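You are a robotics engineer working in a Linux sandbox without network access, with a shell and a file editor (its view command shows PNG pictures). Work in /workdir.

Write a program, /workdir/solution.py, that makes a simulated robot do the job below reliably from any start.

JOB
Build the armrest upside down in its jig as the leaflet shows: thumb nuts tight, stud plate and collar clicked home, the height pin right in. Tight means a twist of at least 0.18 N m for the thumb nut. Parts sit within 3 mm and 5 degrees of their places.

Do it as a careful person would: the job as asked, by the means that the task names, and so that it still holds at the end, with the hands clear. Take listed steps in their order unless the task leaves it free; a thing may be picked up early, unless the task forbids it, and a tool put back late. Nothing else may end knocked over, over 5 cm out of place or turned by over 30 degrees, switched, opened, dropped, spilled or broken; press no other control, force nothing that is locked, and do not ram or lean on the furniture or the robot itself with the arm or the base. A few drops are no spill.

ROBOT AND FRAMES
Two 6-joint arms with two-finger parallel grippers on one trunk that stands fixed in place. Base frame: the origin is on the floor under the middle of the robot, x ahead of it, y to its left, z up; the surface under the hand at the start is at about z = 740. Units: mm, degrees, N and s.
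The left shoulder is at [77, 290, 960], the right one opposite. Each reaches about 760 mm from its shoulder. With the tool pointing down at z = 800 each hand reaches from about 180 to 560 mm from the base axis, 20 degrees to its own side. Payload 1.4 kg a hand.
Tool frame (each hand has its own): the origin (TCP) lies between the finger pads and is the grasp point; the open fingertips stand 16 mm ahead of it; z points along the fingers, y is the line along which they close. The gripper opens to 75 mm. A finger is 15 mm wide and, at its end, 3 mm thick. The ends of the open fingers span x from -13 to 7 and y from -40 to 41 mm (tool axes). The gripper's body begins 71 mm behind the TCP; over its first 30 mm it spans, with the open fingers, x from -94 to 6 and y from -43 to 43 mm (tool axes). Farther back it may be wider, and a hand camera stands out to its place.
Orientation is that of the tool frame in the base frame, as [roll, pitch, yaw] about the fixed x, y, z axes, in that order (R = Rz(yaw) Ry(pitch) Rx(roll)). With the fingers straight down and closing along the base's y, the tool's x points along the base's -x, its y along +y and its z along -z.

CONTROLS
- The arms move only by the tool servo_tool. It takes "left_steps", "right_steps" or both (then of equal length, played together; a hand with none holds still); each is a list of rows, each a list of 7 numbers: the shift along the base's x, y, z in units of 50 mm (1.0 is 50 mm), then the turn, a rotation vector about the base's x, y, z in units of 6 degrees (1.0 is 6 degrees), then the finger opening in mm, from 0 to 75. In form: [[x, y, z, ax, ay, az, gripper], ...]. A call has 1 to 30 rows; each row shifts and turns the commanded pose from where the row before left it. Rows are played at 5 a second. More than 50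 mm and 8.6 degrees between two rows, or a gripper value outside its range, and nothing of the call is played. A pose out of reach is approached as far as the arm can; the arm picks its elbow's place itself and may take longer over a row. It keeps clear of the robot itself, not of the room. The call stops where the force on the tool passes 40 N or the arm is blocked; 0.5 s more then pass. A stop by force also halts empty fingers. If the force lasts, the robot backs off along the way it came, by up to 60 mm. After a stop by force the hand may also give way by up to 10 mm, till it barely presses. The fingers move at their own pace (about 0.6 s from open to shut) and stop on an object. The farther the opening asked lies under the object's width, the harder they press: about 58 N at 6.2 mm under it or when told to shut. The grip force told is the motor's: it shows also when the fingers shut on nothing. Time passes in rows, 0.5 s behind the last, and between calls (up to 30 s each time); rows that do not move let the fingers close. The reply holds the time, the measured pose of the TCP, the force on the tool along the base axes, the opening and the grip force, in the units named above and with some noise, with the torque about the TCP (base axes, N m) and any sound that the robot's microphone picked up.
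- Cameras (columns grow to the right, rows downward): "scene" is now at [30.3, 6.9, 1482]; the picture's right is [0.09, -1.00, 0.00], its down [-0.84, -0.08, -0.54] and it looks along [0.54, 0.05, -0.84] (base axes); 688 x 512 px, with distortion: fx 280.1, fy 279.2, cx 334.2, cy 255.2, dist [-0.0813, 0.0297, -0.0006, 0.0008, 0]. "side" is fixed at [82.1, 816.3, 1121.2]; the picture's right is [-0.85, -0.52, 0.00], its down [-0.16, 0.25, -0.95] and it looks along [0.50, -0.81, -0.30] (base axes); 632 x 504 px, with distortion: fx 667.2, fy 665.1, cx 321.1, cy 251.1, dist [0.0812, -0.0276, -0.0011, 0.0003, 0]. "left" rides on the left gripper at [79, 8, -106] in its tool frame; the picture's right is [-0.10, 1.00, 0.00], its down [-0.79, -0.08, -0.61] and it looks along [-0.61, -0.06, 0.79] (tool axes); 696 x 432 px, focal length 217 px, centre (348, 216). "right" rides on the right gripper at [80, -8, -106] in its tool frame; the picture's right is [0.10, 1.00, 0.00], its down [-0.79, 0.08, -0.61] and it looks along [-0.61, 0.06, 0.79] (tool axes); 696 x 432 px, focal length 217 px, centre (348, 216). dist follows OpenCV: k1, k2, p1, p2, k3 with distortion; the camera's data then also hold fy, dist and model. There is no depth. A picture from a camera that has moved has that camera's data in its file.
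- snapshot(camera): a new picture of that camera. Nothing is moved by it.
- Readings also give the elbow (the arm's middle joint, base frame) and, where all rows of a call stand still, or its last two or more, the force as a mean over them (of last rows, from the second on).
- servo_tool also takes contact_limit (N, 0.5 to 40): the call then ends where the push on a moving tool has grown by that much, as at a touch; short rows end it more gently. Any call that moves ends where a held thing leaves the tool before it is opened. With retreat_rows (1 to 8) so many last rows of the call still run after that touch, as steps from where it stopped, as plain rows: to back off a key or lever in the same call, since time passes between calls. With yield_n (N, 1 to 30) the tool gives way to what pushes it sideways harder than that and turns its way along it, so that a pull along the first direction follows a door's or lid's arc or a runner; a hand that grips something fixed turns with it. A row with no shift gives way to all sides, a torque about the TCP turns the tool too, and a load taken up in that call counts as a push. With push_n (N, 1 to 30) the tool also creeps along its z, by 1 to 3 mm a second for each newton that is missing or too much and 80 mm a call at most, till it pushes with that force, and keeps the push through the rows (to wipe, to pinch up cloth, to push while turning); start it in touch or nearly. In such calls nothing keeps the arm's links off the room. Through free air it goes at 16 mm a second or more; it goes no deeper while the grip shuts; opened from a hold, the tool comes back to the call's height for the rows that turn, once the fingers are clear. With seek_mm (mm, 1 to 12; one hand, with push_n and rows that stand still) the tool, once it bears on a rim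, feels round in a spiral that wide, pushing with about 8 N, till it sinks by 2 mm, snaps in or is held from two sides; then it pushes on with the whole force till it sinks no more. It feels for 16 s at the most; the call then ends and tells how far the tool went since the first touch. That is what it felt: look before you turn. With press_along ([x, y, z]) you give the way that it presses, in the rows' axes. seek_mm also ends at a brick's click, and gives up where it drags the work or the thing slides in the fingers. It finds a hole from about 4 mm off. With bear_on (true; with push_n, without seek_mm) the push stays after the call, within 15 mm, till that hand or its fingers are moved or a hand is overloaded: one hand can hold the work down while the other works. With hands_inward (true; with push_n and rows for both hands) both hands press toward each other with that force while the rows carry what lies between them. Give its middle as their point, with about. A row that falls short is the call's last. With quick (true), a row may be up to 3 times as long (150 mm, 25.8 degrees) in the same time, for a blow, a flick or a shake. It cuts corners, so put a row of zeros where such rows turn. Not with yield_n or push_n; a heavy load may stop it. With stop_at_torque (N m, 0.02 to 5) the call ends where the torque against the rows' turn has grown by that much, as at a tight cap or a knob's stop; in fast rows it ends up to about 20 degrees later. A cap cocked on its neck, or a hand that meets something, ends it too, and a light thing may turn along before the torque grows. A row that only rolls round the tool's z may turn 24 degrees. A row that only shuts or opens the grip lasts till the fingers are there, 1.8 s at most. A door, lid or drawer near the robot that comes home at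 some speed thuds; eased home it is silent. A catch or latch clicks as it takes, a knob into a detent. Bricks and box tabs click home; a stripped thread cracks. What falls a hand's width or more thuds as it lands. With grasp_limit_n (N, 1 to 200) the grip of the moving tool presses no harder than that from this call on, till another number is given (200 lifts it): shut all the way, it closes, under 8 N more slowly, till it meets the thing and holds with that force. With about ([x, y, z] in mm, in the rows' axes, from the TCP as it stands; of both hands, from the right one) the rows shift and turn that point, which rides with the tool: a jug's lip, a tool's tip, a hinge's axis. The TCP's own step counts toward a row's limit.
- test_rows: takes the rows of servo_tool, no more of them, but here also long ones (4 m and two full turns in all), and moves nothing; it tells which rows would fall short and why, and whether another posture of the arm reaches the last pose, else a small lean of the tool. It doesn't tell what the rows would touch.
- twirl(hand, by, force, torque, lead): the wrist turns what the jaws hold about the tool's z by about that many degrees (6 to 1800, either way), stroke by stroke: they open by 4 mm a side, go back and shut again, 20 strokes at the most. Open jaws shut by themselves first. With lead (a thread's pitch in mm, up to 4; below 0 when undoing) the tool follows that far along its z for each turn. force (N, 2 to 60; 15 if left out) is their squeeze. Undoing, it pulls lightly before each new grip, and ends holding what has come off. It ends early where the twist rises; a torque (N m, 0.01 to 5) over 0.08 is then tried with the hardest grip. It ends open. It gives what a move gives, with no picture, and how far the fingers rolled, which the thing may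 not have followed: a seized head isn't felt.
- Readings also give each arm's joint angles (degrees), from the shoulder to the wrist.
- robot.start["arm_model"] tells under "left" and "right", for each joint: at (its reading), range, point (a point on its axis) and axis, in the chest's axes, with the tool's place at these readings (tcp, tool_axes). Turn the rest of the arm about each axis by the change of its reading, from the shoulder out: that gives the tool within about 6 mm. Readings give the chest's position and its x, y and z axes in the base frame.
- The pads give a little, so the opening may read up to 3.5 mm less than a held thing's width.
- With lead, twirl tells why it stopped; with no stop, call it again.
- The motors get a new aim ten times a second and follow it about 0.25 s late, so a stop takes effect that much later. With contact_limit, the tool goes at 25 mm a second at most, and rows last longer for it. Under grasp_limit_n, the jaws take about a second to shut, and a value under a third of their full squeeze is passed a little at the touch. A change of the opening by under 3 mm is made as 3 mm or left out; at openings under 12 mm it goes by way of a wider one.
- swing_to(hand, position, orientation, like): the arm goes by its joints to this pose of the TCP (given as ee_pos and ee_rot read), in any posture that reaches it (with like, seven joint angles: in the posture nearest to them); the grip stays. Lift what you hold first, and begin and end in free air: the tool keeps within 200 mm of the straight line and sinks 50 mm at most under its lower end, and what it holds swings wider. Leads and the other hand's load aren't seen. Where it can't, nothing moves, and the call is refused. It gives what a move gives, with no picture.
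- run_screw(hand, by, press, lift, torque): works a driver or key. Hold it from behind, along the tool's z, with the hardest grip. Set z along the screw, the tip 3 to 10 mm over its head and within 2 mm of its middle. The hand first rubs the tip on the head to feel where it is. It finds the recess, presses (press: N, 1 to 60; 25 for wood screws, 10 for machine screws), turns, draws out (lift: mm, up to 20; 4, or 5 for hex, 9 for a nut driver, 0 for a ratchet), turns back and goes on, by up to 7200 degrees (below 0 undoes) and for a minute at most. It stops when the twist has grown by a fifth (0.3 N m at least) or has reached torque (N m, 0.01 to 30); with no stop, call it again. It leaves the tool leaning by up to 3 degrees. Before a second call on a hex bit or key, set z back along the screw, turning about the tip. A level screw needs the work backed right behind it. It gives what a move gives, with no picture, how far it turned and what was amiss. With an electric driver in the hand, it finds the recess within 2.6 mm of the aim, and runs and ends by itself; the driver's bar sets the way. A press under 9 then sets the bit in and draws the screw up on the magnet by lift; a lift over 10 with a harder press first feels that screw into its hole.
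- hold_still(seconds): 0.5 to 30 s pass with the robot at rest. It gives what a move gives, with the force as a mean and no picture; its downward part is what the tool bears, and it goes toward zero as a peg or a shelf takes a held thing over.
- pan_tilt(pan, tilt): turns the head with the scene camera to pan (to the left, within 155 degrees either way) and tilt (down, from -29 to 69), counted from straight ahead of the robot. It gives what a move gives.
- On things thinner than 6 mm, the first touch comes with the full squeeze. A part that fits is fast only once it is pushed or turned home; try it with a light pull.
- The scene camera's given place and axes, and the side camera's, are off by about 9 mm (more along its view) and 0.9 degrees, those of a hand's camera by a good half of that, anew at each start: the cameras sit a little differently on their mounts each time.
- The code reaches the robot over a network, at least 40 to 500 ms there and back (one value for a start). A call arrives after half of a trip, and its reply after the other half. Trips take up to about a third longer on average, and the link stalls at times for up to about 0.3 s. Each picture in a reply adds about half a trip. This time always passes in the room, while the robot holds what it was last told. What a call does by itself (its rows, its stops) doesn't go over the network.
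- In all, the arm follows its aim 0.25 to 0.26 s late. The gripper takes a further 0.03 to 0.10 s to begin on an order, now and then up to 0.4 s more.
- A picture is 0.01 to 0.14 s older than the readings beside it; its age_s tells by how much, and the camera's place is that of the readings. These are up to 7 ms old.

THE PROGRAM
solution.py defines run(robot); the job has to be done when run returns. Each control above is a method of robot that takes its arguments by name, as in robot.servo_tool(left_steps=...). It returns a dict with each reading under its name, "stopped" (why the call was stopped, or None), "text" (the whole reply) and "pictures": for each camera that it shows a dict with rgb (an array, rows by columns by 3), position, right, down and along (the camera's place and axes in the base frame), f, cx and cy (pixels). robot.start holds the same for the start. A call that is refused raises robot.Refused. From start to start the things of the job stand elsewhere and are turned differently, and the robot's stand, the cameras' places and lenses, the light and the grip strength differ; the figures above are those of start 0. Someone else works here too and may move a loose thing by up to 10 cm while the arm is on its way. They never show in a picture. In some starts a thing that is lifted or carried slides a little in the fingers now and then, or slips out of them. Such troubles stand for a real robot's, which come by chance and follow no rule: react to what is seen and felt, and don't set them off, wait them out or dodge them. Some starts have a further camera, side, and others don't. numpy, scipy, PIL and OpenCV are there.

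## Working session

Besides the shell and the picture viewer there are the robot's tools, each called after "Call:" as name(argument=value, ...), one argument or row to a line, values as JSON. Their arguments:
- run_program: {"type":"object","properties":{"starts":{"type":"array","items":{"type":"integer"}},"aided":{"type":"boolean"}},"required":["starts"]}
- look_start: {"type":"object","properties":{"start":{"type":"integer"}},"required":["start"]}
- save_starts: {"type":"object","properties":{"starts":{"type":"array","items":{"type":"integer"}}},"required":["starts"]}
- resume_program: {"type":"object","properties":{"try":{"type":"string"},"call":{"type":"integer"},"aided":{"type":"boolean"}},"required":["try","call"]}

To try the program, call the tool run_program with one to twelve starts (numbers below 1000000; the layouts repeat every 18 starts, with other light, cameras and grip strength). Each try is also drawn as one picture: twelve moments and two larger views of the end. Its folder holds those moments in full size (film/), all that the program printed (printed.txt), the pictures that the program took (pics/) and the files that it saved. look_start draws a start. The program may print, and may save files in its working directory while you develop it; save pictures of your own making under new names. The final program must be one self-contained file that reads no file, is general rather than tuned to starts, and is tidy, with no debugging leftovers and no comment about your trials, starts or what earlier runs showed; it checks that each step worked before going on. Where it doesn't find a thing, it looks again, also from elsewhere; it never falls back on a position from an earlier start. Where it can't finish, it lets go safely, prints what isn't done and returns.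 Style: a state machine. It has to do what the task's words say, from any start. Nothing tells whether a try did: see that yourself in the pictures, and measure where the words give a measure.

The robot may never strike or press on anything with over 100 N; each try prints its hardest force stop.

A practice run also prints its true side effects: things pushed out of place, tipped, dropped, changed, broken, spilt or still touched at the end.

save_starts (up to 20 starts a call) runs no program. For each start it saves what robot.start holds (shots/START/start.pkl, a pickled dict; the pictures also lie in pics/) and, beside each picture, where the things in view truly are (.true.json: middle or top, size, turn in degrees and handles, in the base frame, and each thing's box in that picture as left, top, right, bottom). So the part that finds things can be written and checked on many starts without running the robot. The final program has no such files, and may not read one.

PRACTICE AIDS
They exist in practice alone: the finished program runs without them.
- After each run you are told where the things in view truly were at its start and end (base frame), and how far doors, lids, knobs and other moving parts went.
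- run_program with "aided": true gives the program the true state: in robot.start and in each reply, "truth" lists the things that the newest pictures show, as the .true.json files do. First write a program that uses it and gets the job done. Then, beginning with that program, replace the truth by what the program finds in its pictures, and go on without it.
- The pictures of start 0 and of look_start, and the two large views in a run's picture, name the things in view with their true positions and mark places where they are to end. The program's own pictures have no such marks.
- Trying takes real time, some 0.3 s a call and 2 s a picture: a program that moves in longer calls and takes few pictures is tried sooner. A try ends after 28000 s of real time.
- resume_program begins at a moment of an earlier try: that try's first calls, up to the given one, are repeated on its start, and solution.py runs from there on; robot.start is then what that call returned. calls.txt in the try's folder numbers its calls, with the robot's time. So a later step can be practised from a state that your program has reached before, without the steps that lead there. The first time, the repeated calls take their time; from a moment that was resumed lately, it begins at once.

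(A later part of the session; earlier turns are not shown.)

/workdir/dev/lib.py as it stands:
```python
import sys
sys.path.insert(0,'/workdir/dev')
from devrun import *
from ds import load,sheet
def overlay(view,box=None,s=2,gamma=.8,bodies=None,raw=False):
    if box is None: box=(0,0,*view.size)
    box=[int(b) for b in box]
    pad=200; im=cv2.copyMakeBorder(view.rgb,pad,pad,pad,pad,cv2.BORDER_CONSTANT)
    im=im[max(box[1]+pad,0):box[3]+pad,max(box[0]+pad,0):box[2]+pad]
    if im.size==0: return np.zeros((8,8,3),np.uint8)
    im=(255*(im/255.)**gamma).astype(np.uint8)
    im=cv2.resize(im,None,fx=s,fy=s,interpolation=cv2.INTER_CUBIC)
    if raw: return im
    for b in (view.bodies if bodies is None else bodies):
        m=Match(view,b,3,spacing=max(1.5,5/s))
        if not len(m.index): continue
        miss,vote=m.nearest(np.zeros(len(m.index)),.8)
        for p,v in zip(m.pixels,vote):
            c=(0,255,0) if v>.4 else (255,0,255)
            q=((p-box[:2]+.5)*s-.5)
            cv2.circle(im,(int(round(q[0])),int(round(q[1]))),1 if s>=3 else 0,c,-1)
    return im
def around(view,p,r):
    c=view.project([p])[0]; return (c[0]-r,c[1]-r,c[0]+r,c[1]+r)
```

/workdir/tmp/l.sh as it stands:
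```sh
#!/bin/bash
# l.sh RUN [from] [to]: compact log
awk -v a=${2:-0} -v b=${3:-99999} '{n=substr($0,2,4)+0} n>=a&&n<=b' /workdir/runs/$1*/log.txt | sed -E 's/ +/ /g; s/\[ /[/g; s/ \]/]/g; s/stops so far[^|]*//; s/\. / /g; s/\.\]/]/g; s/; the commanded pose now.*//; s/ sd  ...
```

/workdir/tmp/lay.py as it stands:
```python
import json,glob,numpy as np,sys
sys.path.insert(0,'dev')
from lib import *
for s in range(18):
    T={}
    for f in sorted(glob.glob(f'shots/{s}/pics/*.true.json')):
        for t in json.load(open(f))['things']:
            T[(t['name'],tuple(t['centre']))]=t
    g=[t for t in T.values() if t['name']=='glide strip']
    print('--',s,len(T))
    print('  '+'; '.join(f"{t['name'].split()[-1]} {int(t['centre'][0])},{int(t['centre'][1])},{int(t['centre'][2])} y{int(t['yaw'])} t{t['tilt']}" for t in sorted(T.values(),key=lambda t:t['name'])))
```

View /workdir/start0/pics/000_side.png

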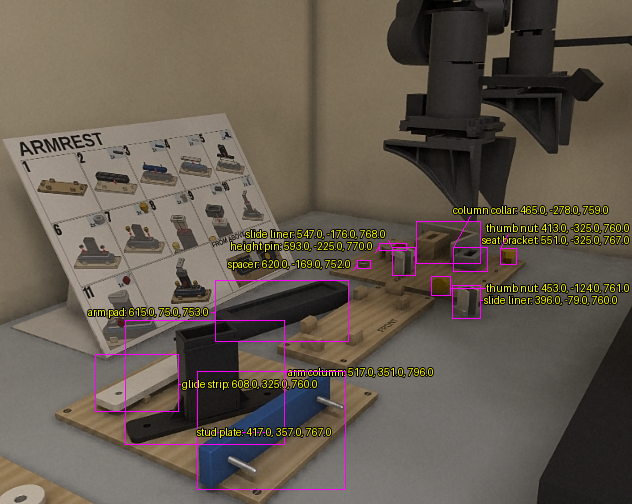

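```bash
cd /workdir && timeout 120 python3 tmp/lay.py
```

```text
-- 0 13
  column 517,351,796 y-119 t0; pad 615,75,753 y73 t0; collar 465,-278,759 y-89 t0; strip 608,325,760 y-91 t0; pin 593,-225,770 y-90 t90; bracket 551,-325,767 y-8 t90; liner 396,-79,760 y-33 t180; liner 547,-176,768 y-26 t0; spacer 582,-268,752 y-125 t0; spacer 620,-169,752 y-123 t0; plate 417,357,767 y-94 t90; nut 453,-124,761 y-2 t90; nut 413,-325,760 y-90 t0
-- 1 13
  column 533,331,796 y-91 t0; pad 629,59,753 y93 t0; collar 491,-288,759 y70 t0; strip 608,325,760 y-91 t0; pin 593,-225,770 y-90 t90; bracket 609,-336,767 y115 t90; liner 517,-199,768 y23 t0; liner 616,-153,768 y-43 t0; spacer 471,-146,752 y-44 t0; spacer 518,-133,752 y-50 t0; plate 417,316,767 y-76 t90; nut 413,-265,760 y-90 t0; nut 413,-325,760 y-90 t0
-- 2 13
  column 502,278,796 y-93 t0; pad 303,-114,753 y49 t0; collar 471,-283,759 y-114 t0; strip 608,275,760 y-91 t0; pin 593,-275,770 y-90 t90; bracket 567,-57,753 y-101 t62; liner 497,-209,768 y142 t0; liner 609,-206,768 y77 t0; spacer 531,-288,752 y-164 t0; spacer 548,-222,752 y81 t0; plate 439,272,772 y-93 t0; nut 413,-315,760 y-90 t0; nut 413,-375,760 y-90 t0
-- 3 13
  column 521,357,796 y-64 t0; pad 677,9,753 y-88 t0; collar 502,-269,759 y-92 t0; strip 608,325,760 y-91 t0; pin 593,-225,770 y-90 t90; bracket 608,-360,751 y-7 t55; liner 504,-153,768 y-110 t0; liner 580,-165,768 y-43 t0; spacer 440,-158,752 y-173 t0; spacer 487,-202,752 y-1 t0; plate 428,325,772 y-90 t0; nut 413,-265,760 y-90 t0; nut 441,-315,760 y-58 t0
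-- 4 13
  column 531,223,796 y-95 t0; pad 298,-51,753 y-80 t0; collar 504,-377,759 y-95 t0; strip 608,225,760 y-91 t0; pin 593,-325,770 y-90 t90; bracket 577,-438,751 y134 t61; liner 576,-260,768 y30 t0; liner 496,-290,768 y-119 t0; spacer 628,-260,752 y-39 t0; spacer 528,-237,752 y166 t0; plate 422,226,767 y116 t90; nut 413,-365,760 y-90 t0; nut 413,-425,760 y-90 t0
-- 5 16
  column 532,324,796 y-97 t0; pad 634,40,753 y-97 t0; collar 487,-233,759 y-105 t0; strip 608,325,760 y-91 t0; lever 413,645,771 y180 t90; pin 593,-225,770 y-90 t90; paddle 473,624,768 y90 t91; bracket 613,-131,760 y75 t77; liner 520,-198,760 y-30 t81; liner 592,-323,768 y76 t0; spacer 477,-157,752 y168 t0; spacer 544,-236,752 y-93 t0; guide 543,550,756 y-90 t0; plate 436,330,772 y-91 t0; nut 413,-265,760 y-90 t0; nut 413,-325,760 y-90 t0
-- 6 13
  column 591,303,796 y-84 t0; pad 364,-2,753 y-137 t0; collar 551,-289,759 y-94 t0; strip 658,275,760 y-91 t0; pin 643,-275,770 y-90 t90; bracket 666,-177,764 y-67 t90; liner 559,-216,768 y77 t0; liner 481,-189,768 y-141 t0; spacer 483,-255,752 y41 t0; spacer 618,-220,752 y93 t0; plate 465,229,767 y81 t90; nut 463,-315,760 y-90 t0; nut 463,-375,760 y-90 t0
-- 7 13
  column 522,225,796 y-92 t0; pad 335,-56,753 y71 t0; collar 488,-376,759 y-66 t0; strip 608,225,760 y-91 t0; pin 593,-325,770 y-90 t90; bracket 684,-482,767 y57 t97; liner 414,-281,768 y-132 t0; liner 585,-373,768 y-86 t0; spacer 664,-282,749 y-108 t33; spacer 572,-245,752 y-29 t0; plate 459,214,767 y86 t90; nut 478,-267,760 y48 t0; nut 422,-392,760 y82 t0
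-- 8 16
  column 573,249,796 y-109 t0; pad 702,-22,753 y-105 t0; collar 529,-353,759 y-97 t0; strip 658,275,760 y-91 t0; lever 463,595,771 y180 t90; pin 643,-275,770 y-90 t90; paddle 523,574,768 y90 t91; bracket 455,-103,764 y127 t94; liner 525,-219,768 y81 t0; liner 521,-270,768 y117 t0; spacer 575,-271,752 y132 t0; spacer 475,-219,752 y-146 t0; guide 593,500,756 y-90 t0; plate 485,329,767 y87 t90; nut 463,-315,760 y-90 t0; nut 463,-375,760 y-90 t0
-- 9 13
  column 534,327,796 y94 t0; pad 619,51,753 y81 t0; collar 501,-303,759 y-85 t0; strip 608,325,760 y-91 t0; pin 593,-225,770 y-90 t90; bracket 627,-351,751 y-151 t61; liner 467,-225,768 y-166 t0; liner 548,-138,768 y-159 t0; spacer 518,-216,752 y-177 t0; spacer 496,-163,752 y153 t0; plate 462,324,772 y-98 t0; nut 423,-256,759 y-171 t64; nut 413,-325,760 y-90 t0
-- 10 13
  column 515,226,796 y-84 t0; pad 611,-77,753 y-88 t0; collar 485,-405,759 y-95 t0; strip 608,225,760 y-91 t0; pin 585,-326,770 y-89 t92; bracket 668,-329,767 y168 t90; liner 509,-279,768 y42 t0; liner 439,-317,768 y16 t0; spacer 446,-267,752 y154 t0; spacer 595,-406,752 y125 t0; plate 443,224,772 y-89 t0; nut 413,-365,760 y-90 t0; nut 346,-460,753 y-134 t90
-- 11 13
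  column 511,267,796 y-91 t0; pad 317,5,753 y-30 t0; collar 475,-318,759 y157 t0; strip 608,275,760 y-91 t0; pin 593,-275,770 y-90 t90; bracket 523,-384,762 y33 t46; liner 588,-228,768 y-9 t0; liner 595,-329,768 y146 t0; spacer 460,-201,752 y-103 t0; spacer 528,-266,752 y164 t0; plate 442,275,772 y-94 t0; nut 413,-315,760 y-90 t0; nut 477,-260,760 y79 t0
-- 12 13
  column 524,329,796 y-100 t0; pad 287,6,753 y36 t0; collar 506,-313,759 y95 t0; strip 608,325,760 y-91 t0; pin 593,-225,770 y-90 t90; bracket 639,-302,764 y-172 t90; liner 551,-160,768 y-8 t0; liner 430,-222,768 y-8 t0; spacer 627,-181,752 y-68 t0; spacer 494,-162,752 y-26 t0; plate 447,320,772 y-89 t0; nut 494,-213,760 y91 t0; nut 413,-325,760 y-90 t0
-- 13 16
  column 513,273,796 y96 t0; pad 612,-7,753 y-85 t0; collar 494,-335,759 y-85 t0; strip 608,275,760 y-91 t0; lever 413,595,771 y180 t90; pin 593,-275,770 y-90 t90; paddle 473,574,768 y90 t91; bracket 655,-305,767 y-166 t97; liner 562,-207,768 y7 t0; liner 432,-218,768 y88 t0; spacer 535,-269,752 y-131 t0; spacer 487,-227,752 y1 t0; guide 543,500,756 y-90 t0; plate 428,273,772 y-90 t0; nut 413,-315,760 y-90 t0; nut 413,-375,760 y-90 t0
-- 14 13
  column 511,267,796 y98 t0; pad 349,-16,753 y-88 t0; collar 471,-309,759 y-93 t0; strip 608,275,760 y-91 t0; pin 593,-275,770 y-90 t90; bracket 561,-368,753 y-1 t53; liner 523,-201,768 y-41 t0; liner 595,-216,768 y-91 t0; spacer 627,-344,752 y-172 t0; spacer 474,-228,752 y82 t0; plate 429,279,772 y-89 t0; nut 425,-241,760 y-142 t0; nut 413,-375,760 y-90 t0
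-- 15 16
  column 592,276,796 y-92 t0; pad 373,33,753 y-132 t0; collar 545,-302,759 y-101 t0; strip 658,275,760 y-91 t0; lever 463,595,771 y180 t90; pin 643,-275,770 y-90 t90; cap 527,652,768 y-170 t86; bracket 453,-113,751 y17 t61; liner 542,-152,760 y-107 t0; liner 519,-229,768 y-47 t0; spacer 629,-210,752 y63 t0; spacer 460,-271,752 y-80 t0; guide 593,500,756 y-90 t0; plate 500,275,772 y-82 t0; nut 415,-348,752 y-109 t180; nut 463,-375,760 y-90 t0
-- 16 13
  column 534,274,796 y-85 t0; pad 314,-67,753 y-6 t0; collar 465,-342,759 y-95 t0; strip 608,275,760 y-91 t0; pin 593,-275,770 y-90 t90; bracket 639,-385,747 y124 t58; liner 513,-220,768 y86 t0; liner 466,-268,768 y169 t0; spacer 445,-209,752 y114 t0; spacer 583,-226,752 y5 t0; plate 450,268,767 y-98 t90; nut 413,-315,760 y-90 t0; nut 413,-375,760 y-90 t0
-- 17 14
  column 672,-41,796 y45 t0; pad 337,-187,753 y63 t0; collar 239,-449,759 y-101 t0; strip 730,-129,760 y-136 t0; pin 332,-508,770 y-135 t90; leaflet 607,-491,873 y-133 t0; bracket 246,-602,751 y84 t61; liner 303,-389,768 y-56 t0; liner 395,-479,768 y29 t0; spacer 248,-329,752 y-137 t0; spacer 341,-424,752 y98 t0; plate 603,-2,772 y-135 t0; nut 205,-348,760 y169 t0; nut 133,-451,760 y-135 t0
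```

```bash
cd /workdir && W=220 tmp/l.sh 016 | tail -120 | cut -c1-220
```

```text
[92 183 5] support stud plate 856 0.79
[92 183 5] steer [1.34 1.03 -0.93 0.07 0.36 -0.5]
[93 185 5] servo l 2 [-1.15 -6.37 -27.04 -0.37 -0.22 -0.43] g 56.0 -> [426.5 286.2 790.7] F [-2.9 -0.1 -0.4] T [0.04 -0.01 -0.01] gap 56.6 0.0 
[94 185 6] look left q0.78 miss [-0.87 0.06 0.12 0.08 -0.03 0.04]
[94 185 6] support stud plate 982 0.76
[94 185 6] steer [0.46 -0.13 -0.87 0.08 -0.12 0.23]
[95 186 6] servo l 1 [0.13 -3.08 -14.48 0.13 0.02 0.28] g 56.0 -> [427.1 281.3 778.2] F [-1.1 0.6 0.8] T [-0.01 0.02 -0.02] gap 56.6 0.1 
[96 188 6] servo l 1 [-0.33 2.08 -1.18 0.07 0.18 0.53] g 56.0 -> [425.5 283.2 775.6] F [-1 -0.4 1.5] T [0.01 -0.02 0] gap 56.6 0.1 
[97 188 6] look left q0.78 miss [-0.53 0.13 -0.25 0.09 -0.04 -0.31]
[97 188 6] support stud plate 939 0.77
[97 188 6] steer [-1.01 -1.14 1.04 0.03 -0.09 0]
[98 189 6] servo l 1 [0.9 1.6 0.5 0.08 -0.02 0.08] g 56.0 -> [426.5 285.1 775.4] F [-1.9 -0.8 -0.3] T [0 0.01 0.02] gap 56.6 0.0 
[99 190 6] servo l 1 [0.3 -1.58 1.32 0.06 -0.02 -0.32] g 56.0 -> [427.2 283.9 776.1] F [-0.9 0.5 0.3] T [0.03 -0.01 0.01] gap 56.6 0.0 
[100 190 6] look left q0.79 miss [-0.58 0.05 -0.05 0 -0.03 -0.01]
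[100 190 6] support stud plate 928 0.78
[100 190 6] steer [0.39 0.43 0.43 -0.16 -0.07 -0.17]
[101 192 6] servo l 1 [-0.4 -1.14 -3.65 0.08 0.07 -0.25] g 56.0 -> [426.3 282.4 773.9] F [0.2 0 0.9] T [0.03 0.05 0.02] gap 56.6 0.1 
[102 193 6] servo l 1 [0.29 0.6 -0.76 -0.23 0.14 0.17] g 56.0 -> [426.6 282.8 772.7] F [-3.9 0.4 0.6] T [0.03 0.02 0.02] gap 56.6 0.1 
[102 193 6] at [-0.09 0.06 0.19 0.24 0.14 -0.02]
[103 194 6] servo l 1 [0 0 0 0 0 0] g 0.0 -> [426.6 283.2 772.8] F [-0.2 -0.5 1.2] T [-0.05 0.05 0] gap 37.3 59.0 
[104 194 6] look left q0.77 miss [-0.2 0.11 -0.2 0.03 0.02 -0.1]
[104 194 6] hold bias [0.13 0.02 0.11 0.18 -0.24 -0.02] 0.7435982579422517
[105 197 6] servo l 6 [0.54 -0.45 35.57 -0 -0.09 -0.04] g 0.0 -> [427.2 283.1 805.9] F [-0.3 0.2 -2.5] T [0 0 0.01] gap 37.3 58.6 
[106 197 6] look left q0.77 miss [-0.38 0.03 0.02 0.07 -0.04 0]
[106 197 6] follow [0.11 0.04 0 0.02 -0.03 0.02] 0.75 [0.11 0.09 -0.01 -0 -0.01 0.06] 0.75
[106 197 6] seating [inf inf inf 2.63] planned [inf inf inf 2.67]
[107 203 7] servo l 23 [79.9 -281.06 10.88 -0.55 0.07 -1.88] g 0.0 -> [508.7 1.4 819.1] F [-4.2 2.8 -0.6] T [-0.01 -0.04 -0.02] gap 37.3 59.1 
[108 203 7] look left q0.80 miss [2.02 0.51 -0.31 0.07 0.4 0.08]
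[108 203 7] follow [-0.16 0.06 0.52 0.06 0.2 0.01] 0.81 [-0.19 0.08 0.64 0.04 0.18 0.02] 0.81
[108 203 7] support arm pad 333 0.91
[108 203 7] steer [2.12 3.2 -2.68 -0.33 0.03 0.44]
[109 205 7] servo l 1 [-3.21 -3.09 -9.92 -0.07 0.46 0.28] g 0.0 -> [503.9 -0.1 808] F [1.3 -1.3 -0.7] T [0.01 -0.03 -0.03] gap 37.3 58.7 
[110 206 7] servo l 1 [1.32 -2.17 1.48 -0.3 -0.14 -0.08] g 0.0 -> [506.2 -2.5 810.8] F [-0.4 0.2 -0.5] T [0 -0.02 0.05] gap 37.3 58.3 
[111 206 7] look left q0.83 miss [0.09 0.13 0.33 0.04 0.07 -0.06]
[111 206 7] follow [-0.19 0.09 0.57 0.01 0.22 0.01] 0.85 [-0.21 0.09 0.7 -0.02 0.19 0.02] 0.85
[111 206 7] support arm pad 475 0.94
[111 206 7] steer [-0.58 1 -0.89 -0.08 -0.02 0.08]
[112 208 7] servo l 1 [-0.5 0.01 -0.09 -0.04 -0.01 0.03] g 0.0 -> [505.7 -2.6 809.8] F [1.1 -1.9 0.3] T [0.03 -0.02 -0.01] gap 37.3 58.9 
[113 208 7] look left q0.85 miss [-0.19 0.35 -0.14 0.05 -0 0.03]
[113 208 7] follow [-0.19 0.09 0.55 0.01 0.23 0.02] 0.84 [-0.21 0.09 0.65 -0.02 0.21 0.02] 0.84
[113 208 7] support arm pad 481 0.96
[113 208 7] steer [-0.28 0.67 -0.17 0.02 0.04 0.08]
[114 210 7] servo l 4 [-0.66 0.1 -11.37 -0.06 -0.01 0.08] g 0.0 {'contact_limit': 6} -> [504.9 -2.2 800.9] F [-4.8 2.5 -1.6] T [-0.01 0.03 0] gap 37.3 58.5 stopped in row 4 (left hand): the force on the tool changed by a
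[114 210 7] down [-0.45 -0.61 0.43 -0.08 0.02 -0.08] [([507.0, -1.0, 798.0], -90.0, 0)]
[115 210 8] look left q0.85 miss [-1.3 0.29 -1.01 -0.03 -0.07 -0.01]
[115 210 8] follow [-0.13 0.12 0.69 -0.02 0.12 0.09] 0.84 [-0.15 0.11 0.78 -0.09 0.11 0.09] 0.84
[115 210 8] seen [0.46 -0.31 1.82 -0.06 -0.05 -0.06] [([507.0, -1.0, 798.0], -90.0, 0)]
[116 214 8] servo l 12 [0 0 0 0 0 0] g 0.0 {'push_n': 25, 'press_along': [0, 0, -1]} -> [503.3 -2.2 794.9] F [-0.6 2.7 23.5] T [0.1 0.24 -0.15] gap 37.3 58.5 heard: snap
[116 214 8] pushed [0.01 -2.5 -5.86 -0.18 -0.38 -0.05] [([507.0, -1.0, 796.0], -90.0, 0)]
[117 214 8] look left q0.80 miss [-2.23 2.09 -5.64 -0.37 -0.3 0.01]
[117 214 8] follow [-0.34 0.07 0.77 -0.09 0.62 0.03] 0.85 [-0.38 0.05 0.89 -0.26 0.63 0.04] 0.84
[117 214 8] SLIP 1.3792842192876982
[117 214 8] seen [-0.06 -0.17 0.98 0.08 -0.06 0.1] [([507.0, -1.0, 796.0], -90.0, 0)]
[118 216 8] servo l 1 [0 0 0 0 0 0] g 57.3 -> [498.5 -1.9 793.9] F [-6.6 2.8 22.7] T [0.12 -0.56 0.12] gap 56.8 0.1 
[119 218 8] servo l 6 [5.09 -0.46 46.8 -0.09 -1.23 -0.6] g 57.3 -> [509.1 -4 822.2] F [0.2 -0.4 -0.6] T [-0.01 0.02 0] gap 57.3 0.1 
[120 218 8] look left q0.78 miss [-1.21 -0.78 -0.08 -0.04 -0.03 0.05]
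[120 218 8] support stud plate 774 0.78
[120 218 8] SEATED stud plate [-0.69 0.1 0.21 0.18 0.52 0.08] [([508.0, -1.0, 796.0], -90.0, 0)]
[120 218 8] == STATE choose stud plate
[120 218 9] take glide strip left open 52.0 way [-0.05 0.08 1] 45.0 grasp [35.4 1.01 14.99 174.32 3.59 -15.25] skew 5.504857205043661
[121 221 9] servo l 1 [0 0 0 0 0 0] g 52.0 -> [509.1 -3.9 822.3] F [-0.1 -0.3 -1.4] T [-0.02 -0.01 0.03] gap 52.2 0.0 
[122 224 9] servo l 12 [96.38 319.91 -3.97 11.75 -4.94 2.84] g 52.0 -> [606.5 315 818.6] F [6.3 -0.1 -0.7] T [-0.02 0.03 -0.03] gap 52.2 0.1 
[123 224 9] look left q0.86 miss [3.27 -1.17 1.29 0.51 -0.02 -0.38]
[123 224 9] support glide strip 499 0.96
[123 224 9] steer [-0.01 -0.36 1.11 0.38 -0.07 -0.37]
[124 226 9] servo l 2 [1.72 -4 -25.91 0.1 -0.43 -0.48] g 52.0 -> [608.7 311.3 795.8] F [1.3 -0.3 0.4] T [-0.06 0.01 -0.02] gap 52.2 0.2 
[125 227 9] servo l 1 [-1.28 -0.97 -2.71 -0.27 0.11 -0.09] g 52.0 -> [606 310.5 789.6] F [5.8 0.1 -0.1] T [0.02 0.04 -0.04] gap 52.2 0.0 
[126 227 10] look left q0.85 miss [-1.82 0.44 0.17 0.13 -0.06 0.21]
[126 227 10] support glide strip 549 0.95
[126 227 10] steer [-1.19 -1.04 2.69 0.35 0.13 0.1]
[127 229 10] servo l 1 [1.24 3.72 3.77 -0.18 -0.51 0.35] g 52.0 -> [607.2 314.8 793.9] F [5.6 -1.2 -0.3] T [0.02 0.02 -0.03] gap 52.2 0.0 
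[128 229 10] look left q0.85 miss [-1.53 0.71 -0.71 0 -0.06 0.17]
[128 229 10] support glide strip 537 0.96
[128 229 10] steer [-0.45 0.86 -1.72 -0.25 -0.28 0.19]
[129 231 10] servo l 2 [0.16 -3.17 -16.05 0.26 0.28 -0] g 52.0 -> [608.3 311.9 781.8] F [-3.1 0.3 0.6] T [0.02 0.05 -0.01] gap 52.2 0.0 
[130 232 10] servo l 1 [-1.15 -0.82 -3.98 0.25 0.75 0.25] g 52.0 -> [607.2 310.4 776.8] F [-5.5 -0.8 0.8] T [0.02 -0.02 0.01] gap 52.2 0.1 
[131 232 10] look left q0.84 miss [-0.42 0.85 -1.13 -0.02 -0.01 0.04]
[131 232 10] support glide strip 520 0.94
[131 232 10] steer [-0.9 0.44 0.19 -0.21 0.13 0.06]
[132 233 10] servo l 1 [-0.18 2.31 -3.99 -0.15 0.17 0.17] g 52.0 -> [608 311.9 773.1] F [-4.5 0.8 0.8] T [0.03 -0.01 0] gap 52.2 0.0 
[133 234 10] servo l 1 [-0.29 1.22 1.04 -0.09 -0.07 -0.05] g 52.0 -> [607.8 313.4 772.8] F [0.4 0.1 -0.4] T [-0.02 0.02 0.01] gap 52.2 0.1 
[133 234 10] at [-0.01 0.66 0.58 -0.02 0.13 -0.19]
[134 236 10] servo l 1 [0 0 0 0 0 0] g 0.0 -> [605 313.4 770.5] F [3.4 0.2 -1] T [0.01 0.03 -0.01] gap 35.4 58.6 
[135 236 10] look left q0.84 miss [0.1 0.18 -0.19 0.06 -0.04 0.03]
[135 236 10] hold bias [-0.02 0.04 0.13 0.07 0.11 -0.04] 0.9237942619263664
[136 239 10] servo l 6 [0.66 -1.07 36.56 -0.02 -0.16 -0.1] g 0.0 -> [606.2 313.3 805.7] F [-1.9 -1 -1] T [0.03 -0.02 0.02] gap 35.4 58.5 
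[137 239 10] look left q0.83 miss [-0.58 0.33 -1.16 0.02 0.01 0.05]
[137 239 10] follow [-0.03 0.04 -0.03 0.06 0.04 -0.02] 0.83 [-0.05 0.13 -0.07 0.74 0.03 -0.04] 0.84
[137 239 10] seating [2.43 inf] planned [1.14 inf]
[138 243 10] servo l 14 [-100.16 -282.39 40.73 -1.63 4.14 -1.53] g 0.0 -> [505.7 30.7 851.1] F [-5.1 3.7 -0.3] T [-0.03 -0.03 -0.05] gap 35.4 58.1 
[139 244 10] servo l 1 [-0.44 -0.97 -5.21 0.5 0.38 0.2] g 0.0 -> [505.8 29.7 845.3] F [-4.6 2.9 -1.3] T [0 0 0.03] gap 35.4 58.2 
[140 244 11] look left q0.77 miss [-0.96 -0.62 -0.03 -0.09 0.12 0.15]
[140 244 11] follow [0.01 -0.01 0.03 0.06 0.07 0.08] 0.89 [0.02 0.05 0.11 0.77 0.09 0.1] 0.9
[140 244 11] support stud plate 190 0.88
[140 244 11] steer [-0.55 0.09 0.62 -0.01 -0.12 0.12]
[141 246 11] servo l 1 [0.26 0.55 -6.65 0.03 -0.09 0.15] g 0.0 -> [506.2 29.6 839.1] F [-4.4 2.5 -1.5] T [0.01 0.04 -0.05] gap 35.4 58.4 
[142 247 11] servo l 1 [0.19 0.73 0.02 -0.36 -0.1 0.03] g 0.0 -> [506.7 30 838.7] F [-4.2 3.5 -0.7] T [-0.03 0 0.03] gap 35.4 58.3 
[143 247 11] look left q0.80 miss [-0.24 0.2 -0.63 -0.16 0 0.06]
[143 247 11] follow [0.09 -0.01 0.16 0.06 0.04 0.15] 0.88 [0.17 0.07 0.35 0.8 0.05 0.18] 0.9
[143 247 11] support stud plate 159 0.91
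[143 247 11] steer [-0.5 1.07 -1.17 -0.03 0.32 -0.06]
[144 248 11] servo l 1 [-0.18 0.58 -0.14 -0.33 -0.1 -0.01] g 0.0 -> [504.9 32.5 835.4] F [3.7 -2.5 -0.2] T [0.02 -0.02 -0.02] gap 35.4 58.4 
[145 249 11] servo l 1 [1.72 -0.88 2.72 -0.28 0.07 -0.03] g 0.0 -> [507.1 31.6 838.4] F [3.2 -1.3 -0.7] T [0.05 0.02 0.02] gap 35.4 57.9 
[146 249 11] look left q0.80 miss [-0.31 0.37 -0.73 -0.18 0.05 -0.01]
[146 249 11] follow [0.09 -0.03 0.15 0.06 0.03 0.19] 0.9 [0.17 0.02 0.27 0.74 -0.01 0.23] 0.92
[146 249 11] support stud plate 198 0.9
[146 249 11] steer [0.05 0.53 0.19 -0.26 -0.35 -0.08]
[147 252 11] servo l 12 [-2.17 -2.35 -41.41 0.41 0.19 -0.37] g 0.0 {'contact_limit': 6} -> [505.1 31 815.2] F [1.5 -0.7 -0.2] T [0.02 0.01 0.01] gap 35.4 58.6 stopped in row 8 (left hand): the force on the tool changed b
[147 252 11] down [1.02 0.61 15.11 0.32 0.03 0.21] [([508.0, -1.0, 805.0], -89.0, 3)]
[148 252 11] look left q0.77 miss [-0.41 -0.13 0.09 -0.12 0.01 0.16]
[148 252 11] follow [0.08 -0.06 0.35 0.06 0.19 0.22] 0.9 [0.18 -0.01 0.6 0.74 0.21 0.26] 0.92
[148 252 11] seen [0.6 0.79 15.08 0.18 0.02 0.07] [([508.0, -1.0, 805.0], -89.0, 3)]
[149 254 11] servo l 1 [0 0 0 0 0 0] g 55.4 -> [506.4 30.7 815.4] F [3.7 -2.8 -0.4] T [0 0 0.05] gap 55.4 0.0 
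[150 256 11] servo l 6 [-0.68 5.44 46.35 0.13 0.2 0.07] g 55.4 -> [506.8 34.5 865] F [-4.4 2.8 -0.2] T [0.03 -0.01 0.04] gap 55.4 0.1 
[151 256 11] look left q0.72 miss [-0.75 0.49 -2.53 -0.14 -0.05 0.03]
[151 256 11] support glide strip 489 0.45
[151 256 11] SEATED glide strip [0.44 0.35 13.06 0.71 0.82 -0.54] [([508.0, -1.0, 792.0], -90.0, 0)]
[151 256 11] == STATE choose glide strip
[151 256 12] take arm column left open 73.4 way [-0.26 -0.04 0.97] 45.0 grasp [-0 5.5 54.53 110.4 110.4 -29.58] skew 0.0
[152 259 12] servo l 1 [0 0 0 0 0 0] g 73.4 -> [506.6 34.4 864.6] F [1.4 -0.1 0.8] T [0.01 -0.03 0] gap 73.4 0.0 
```

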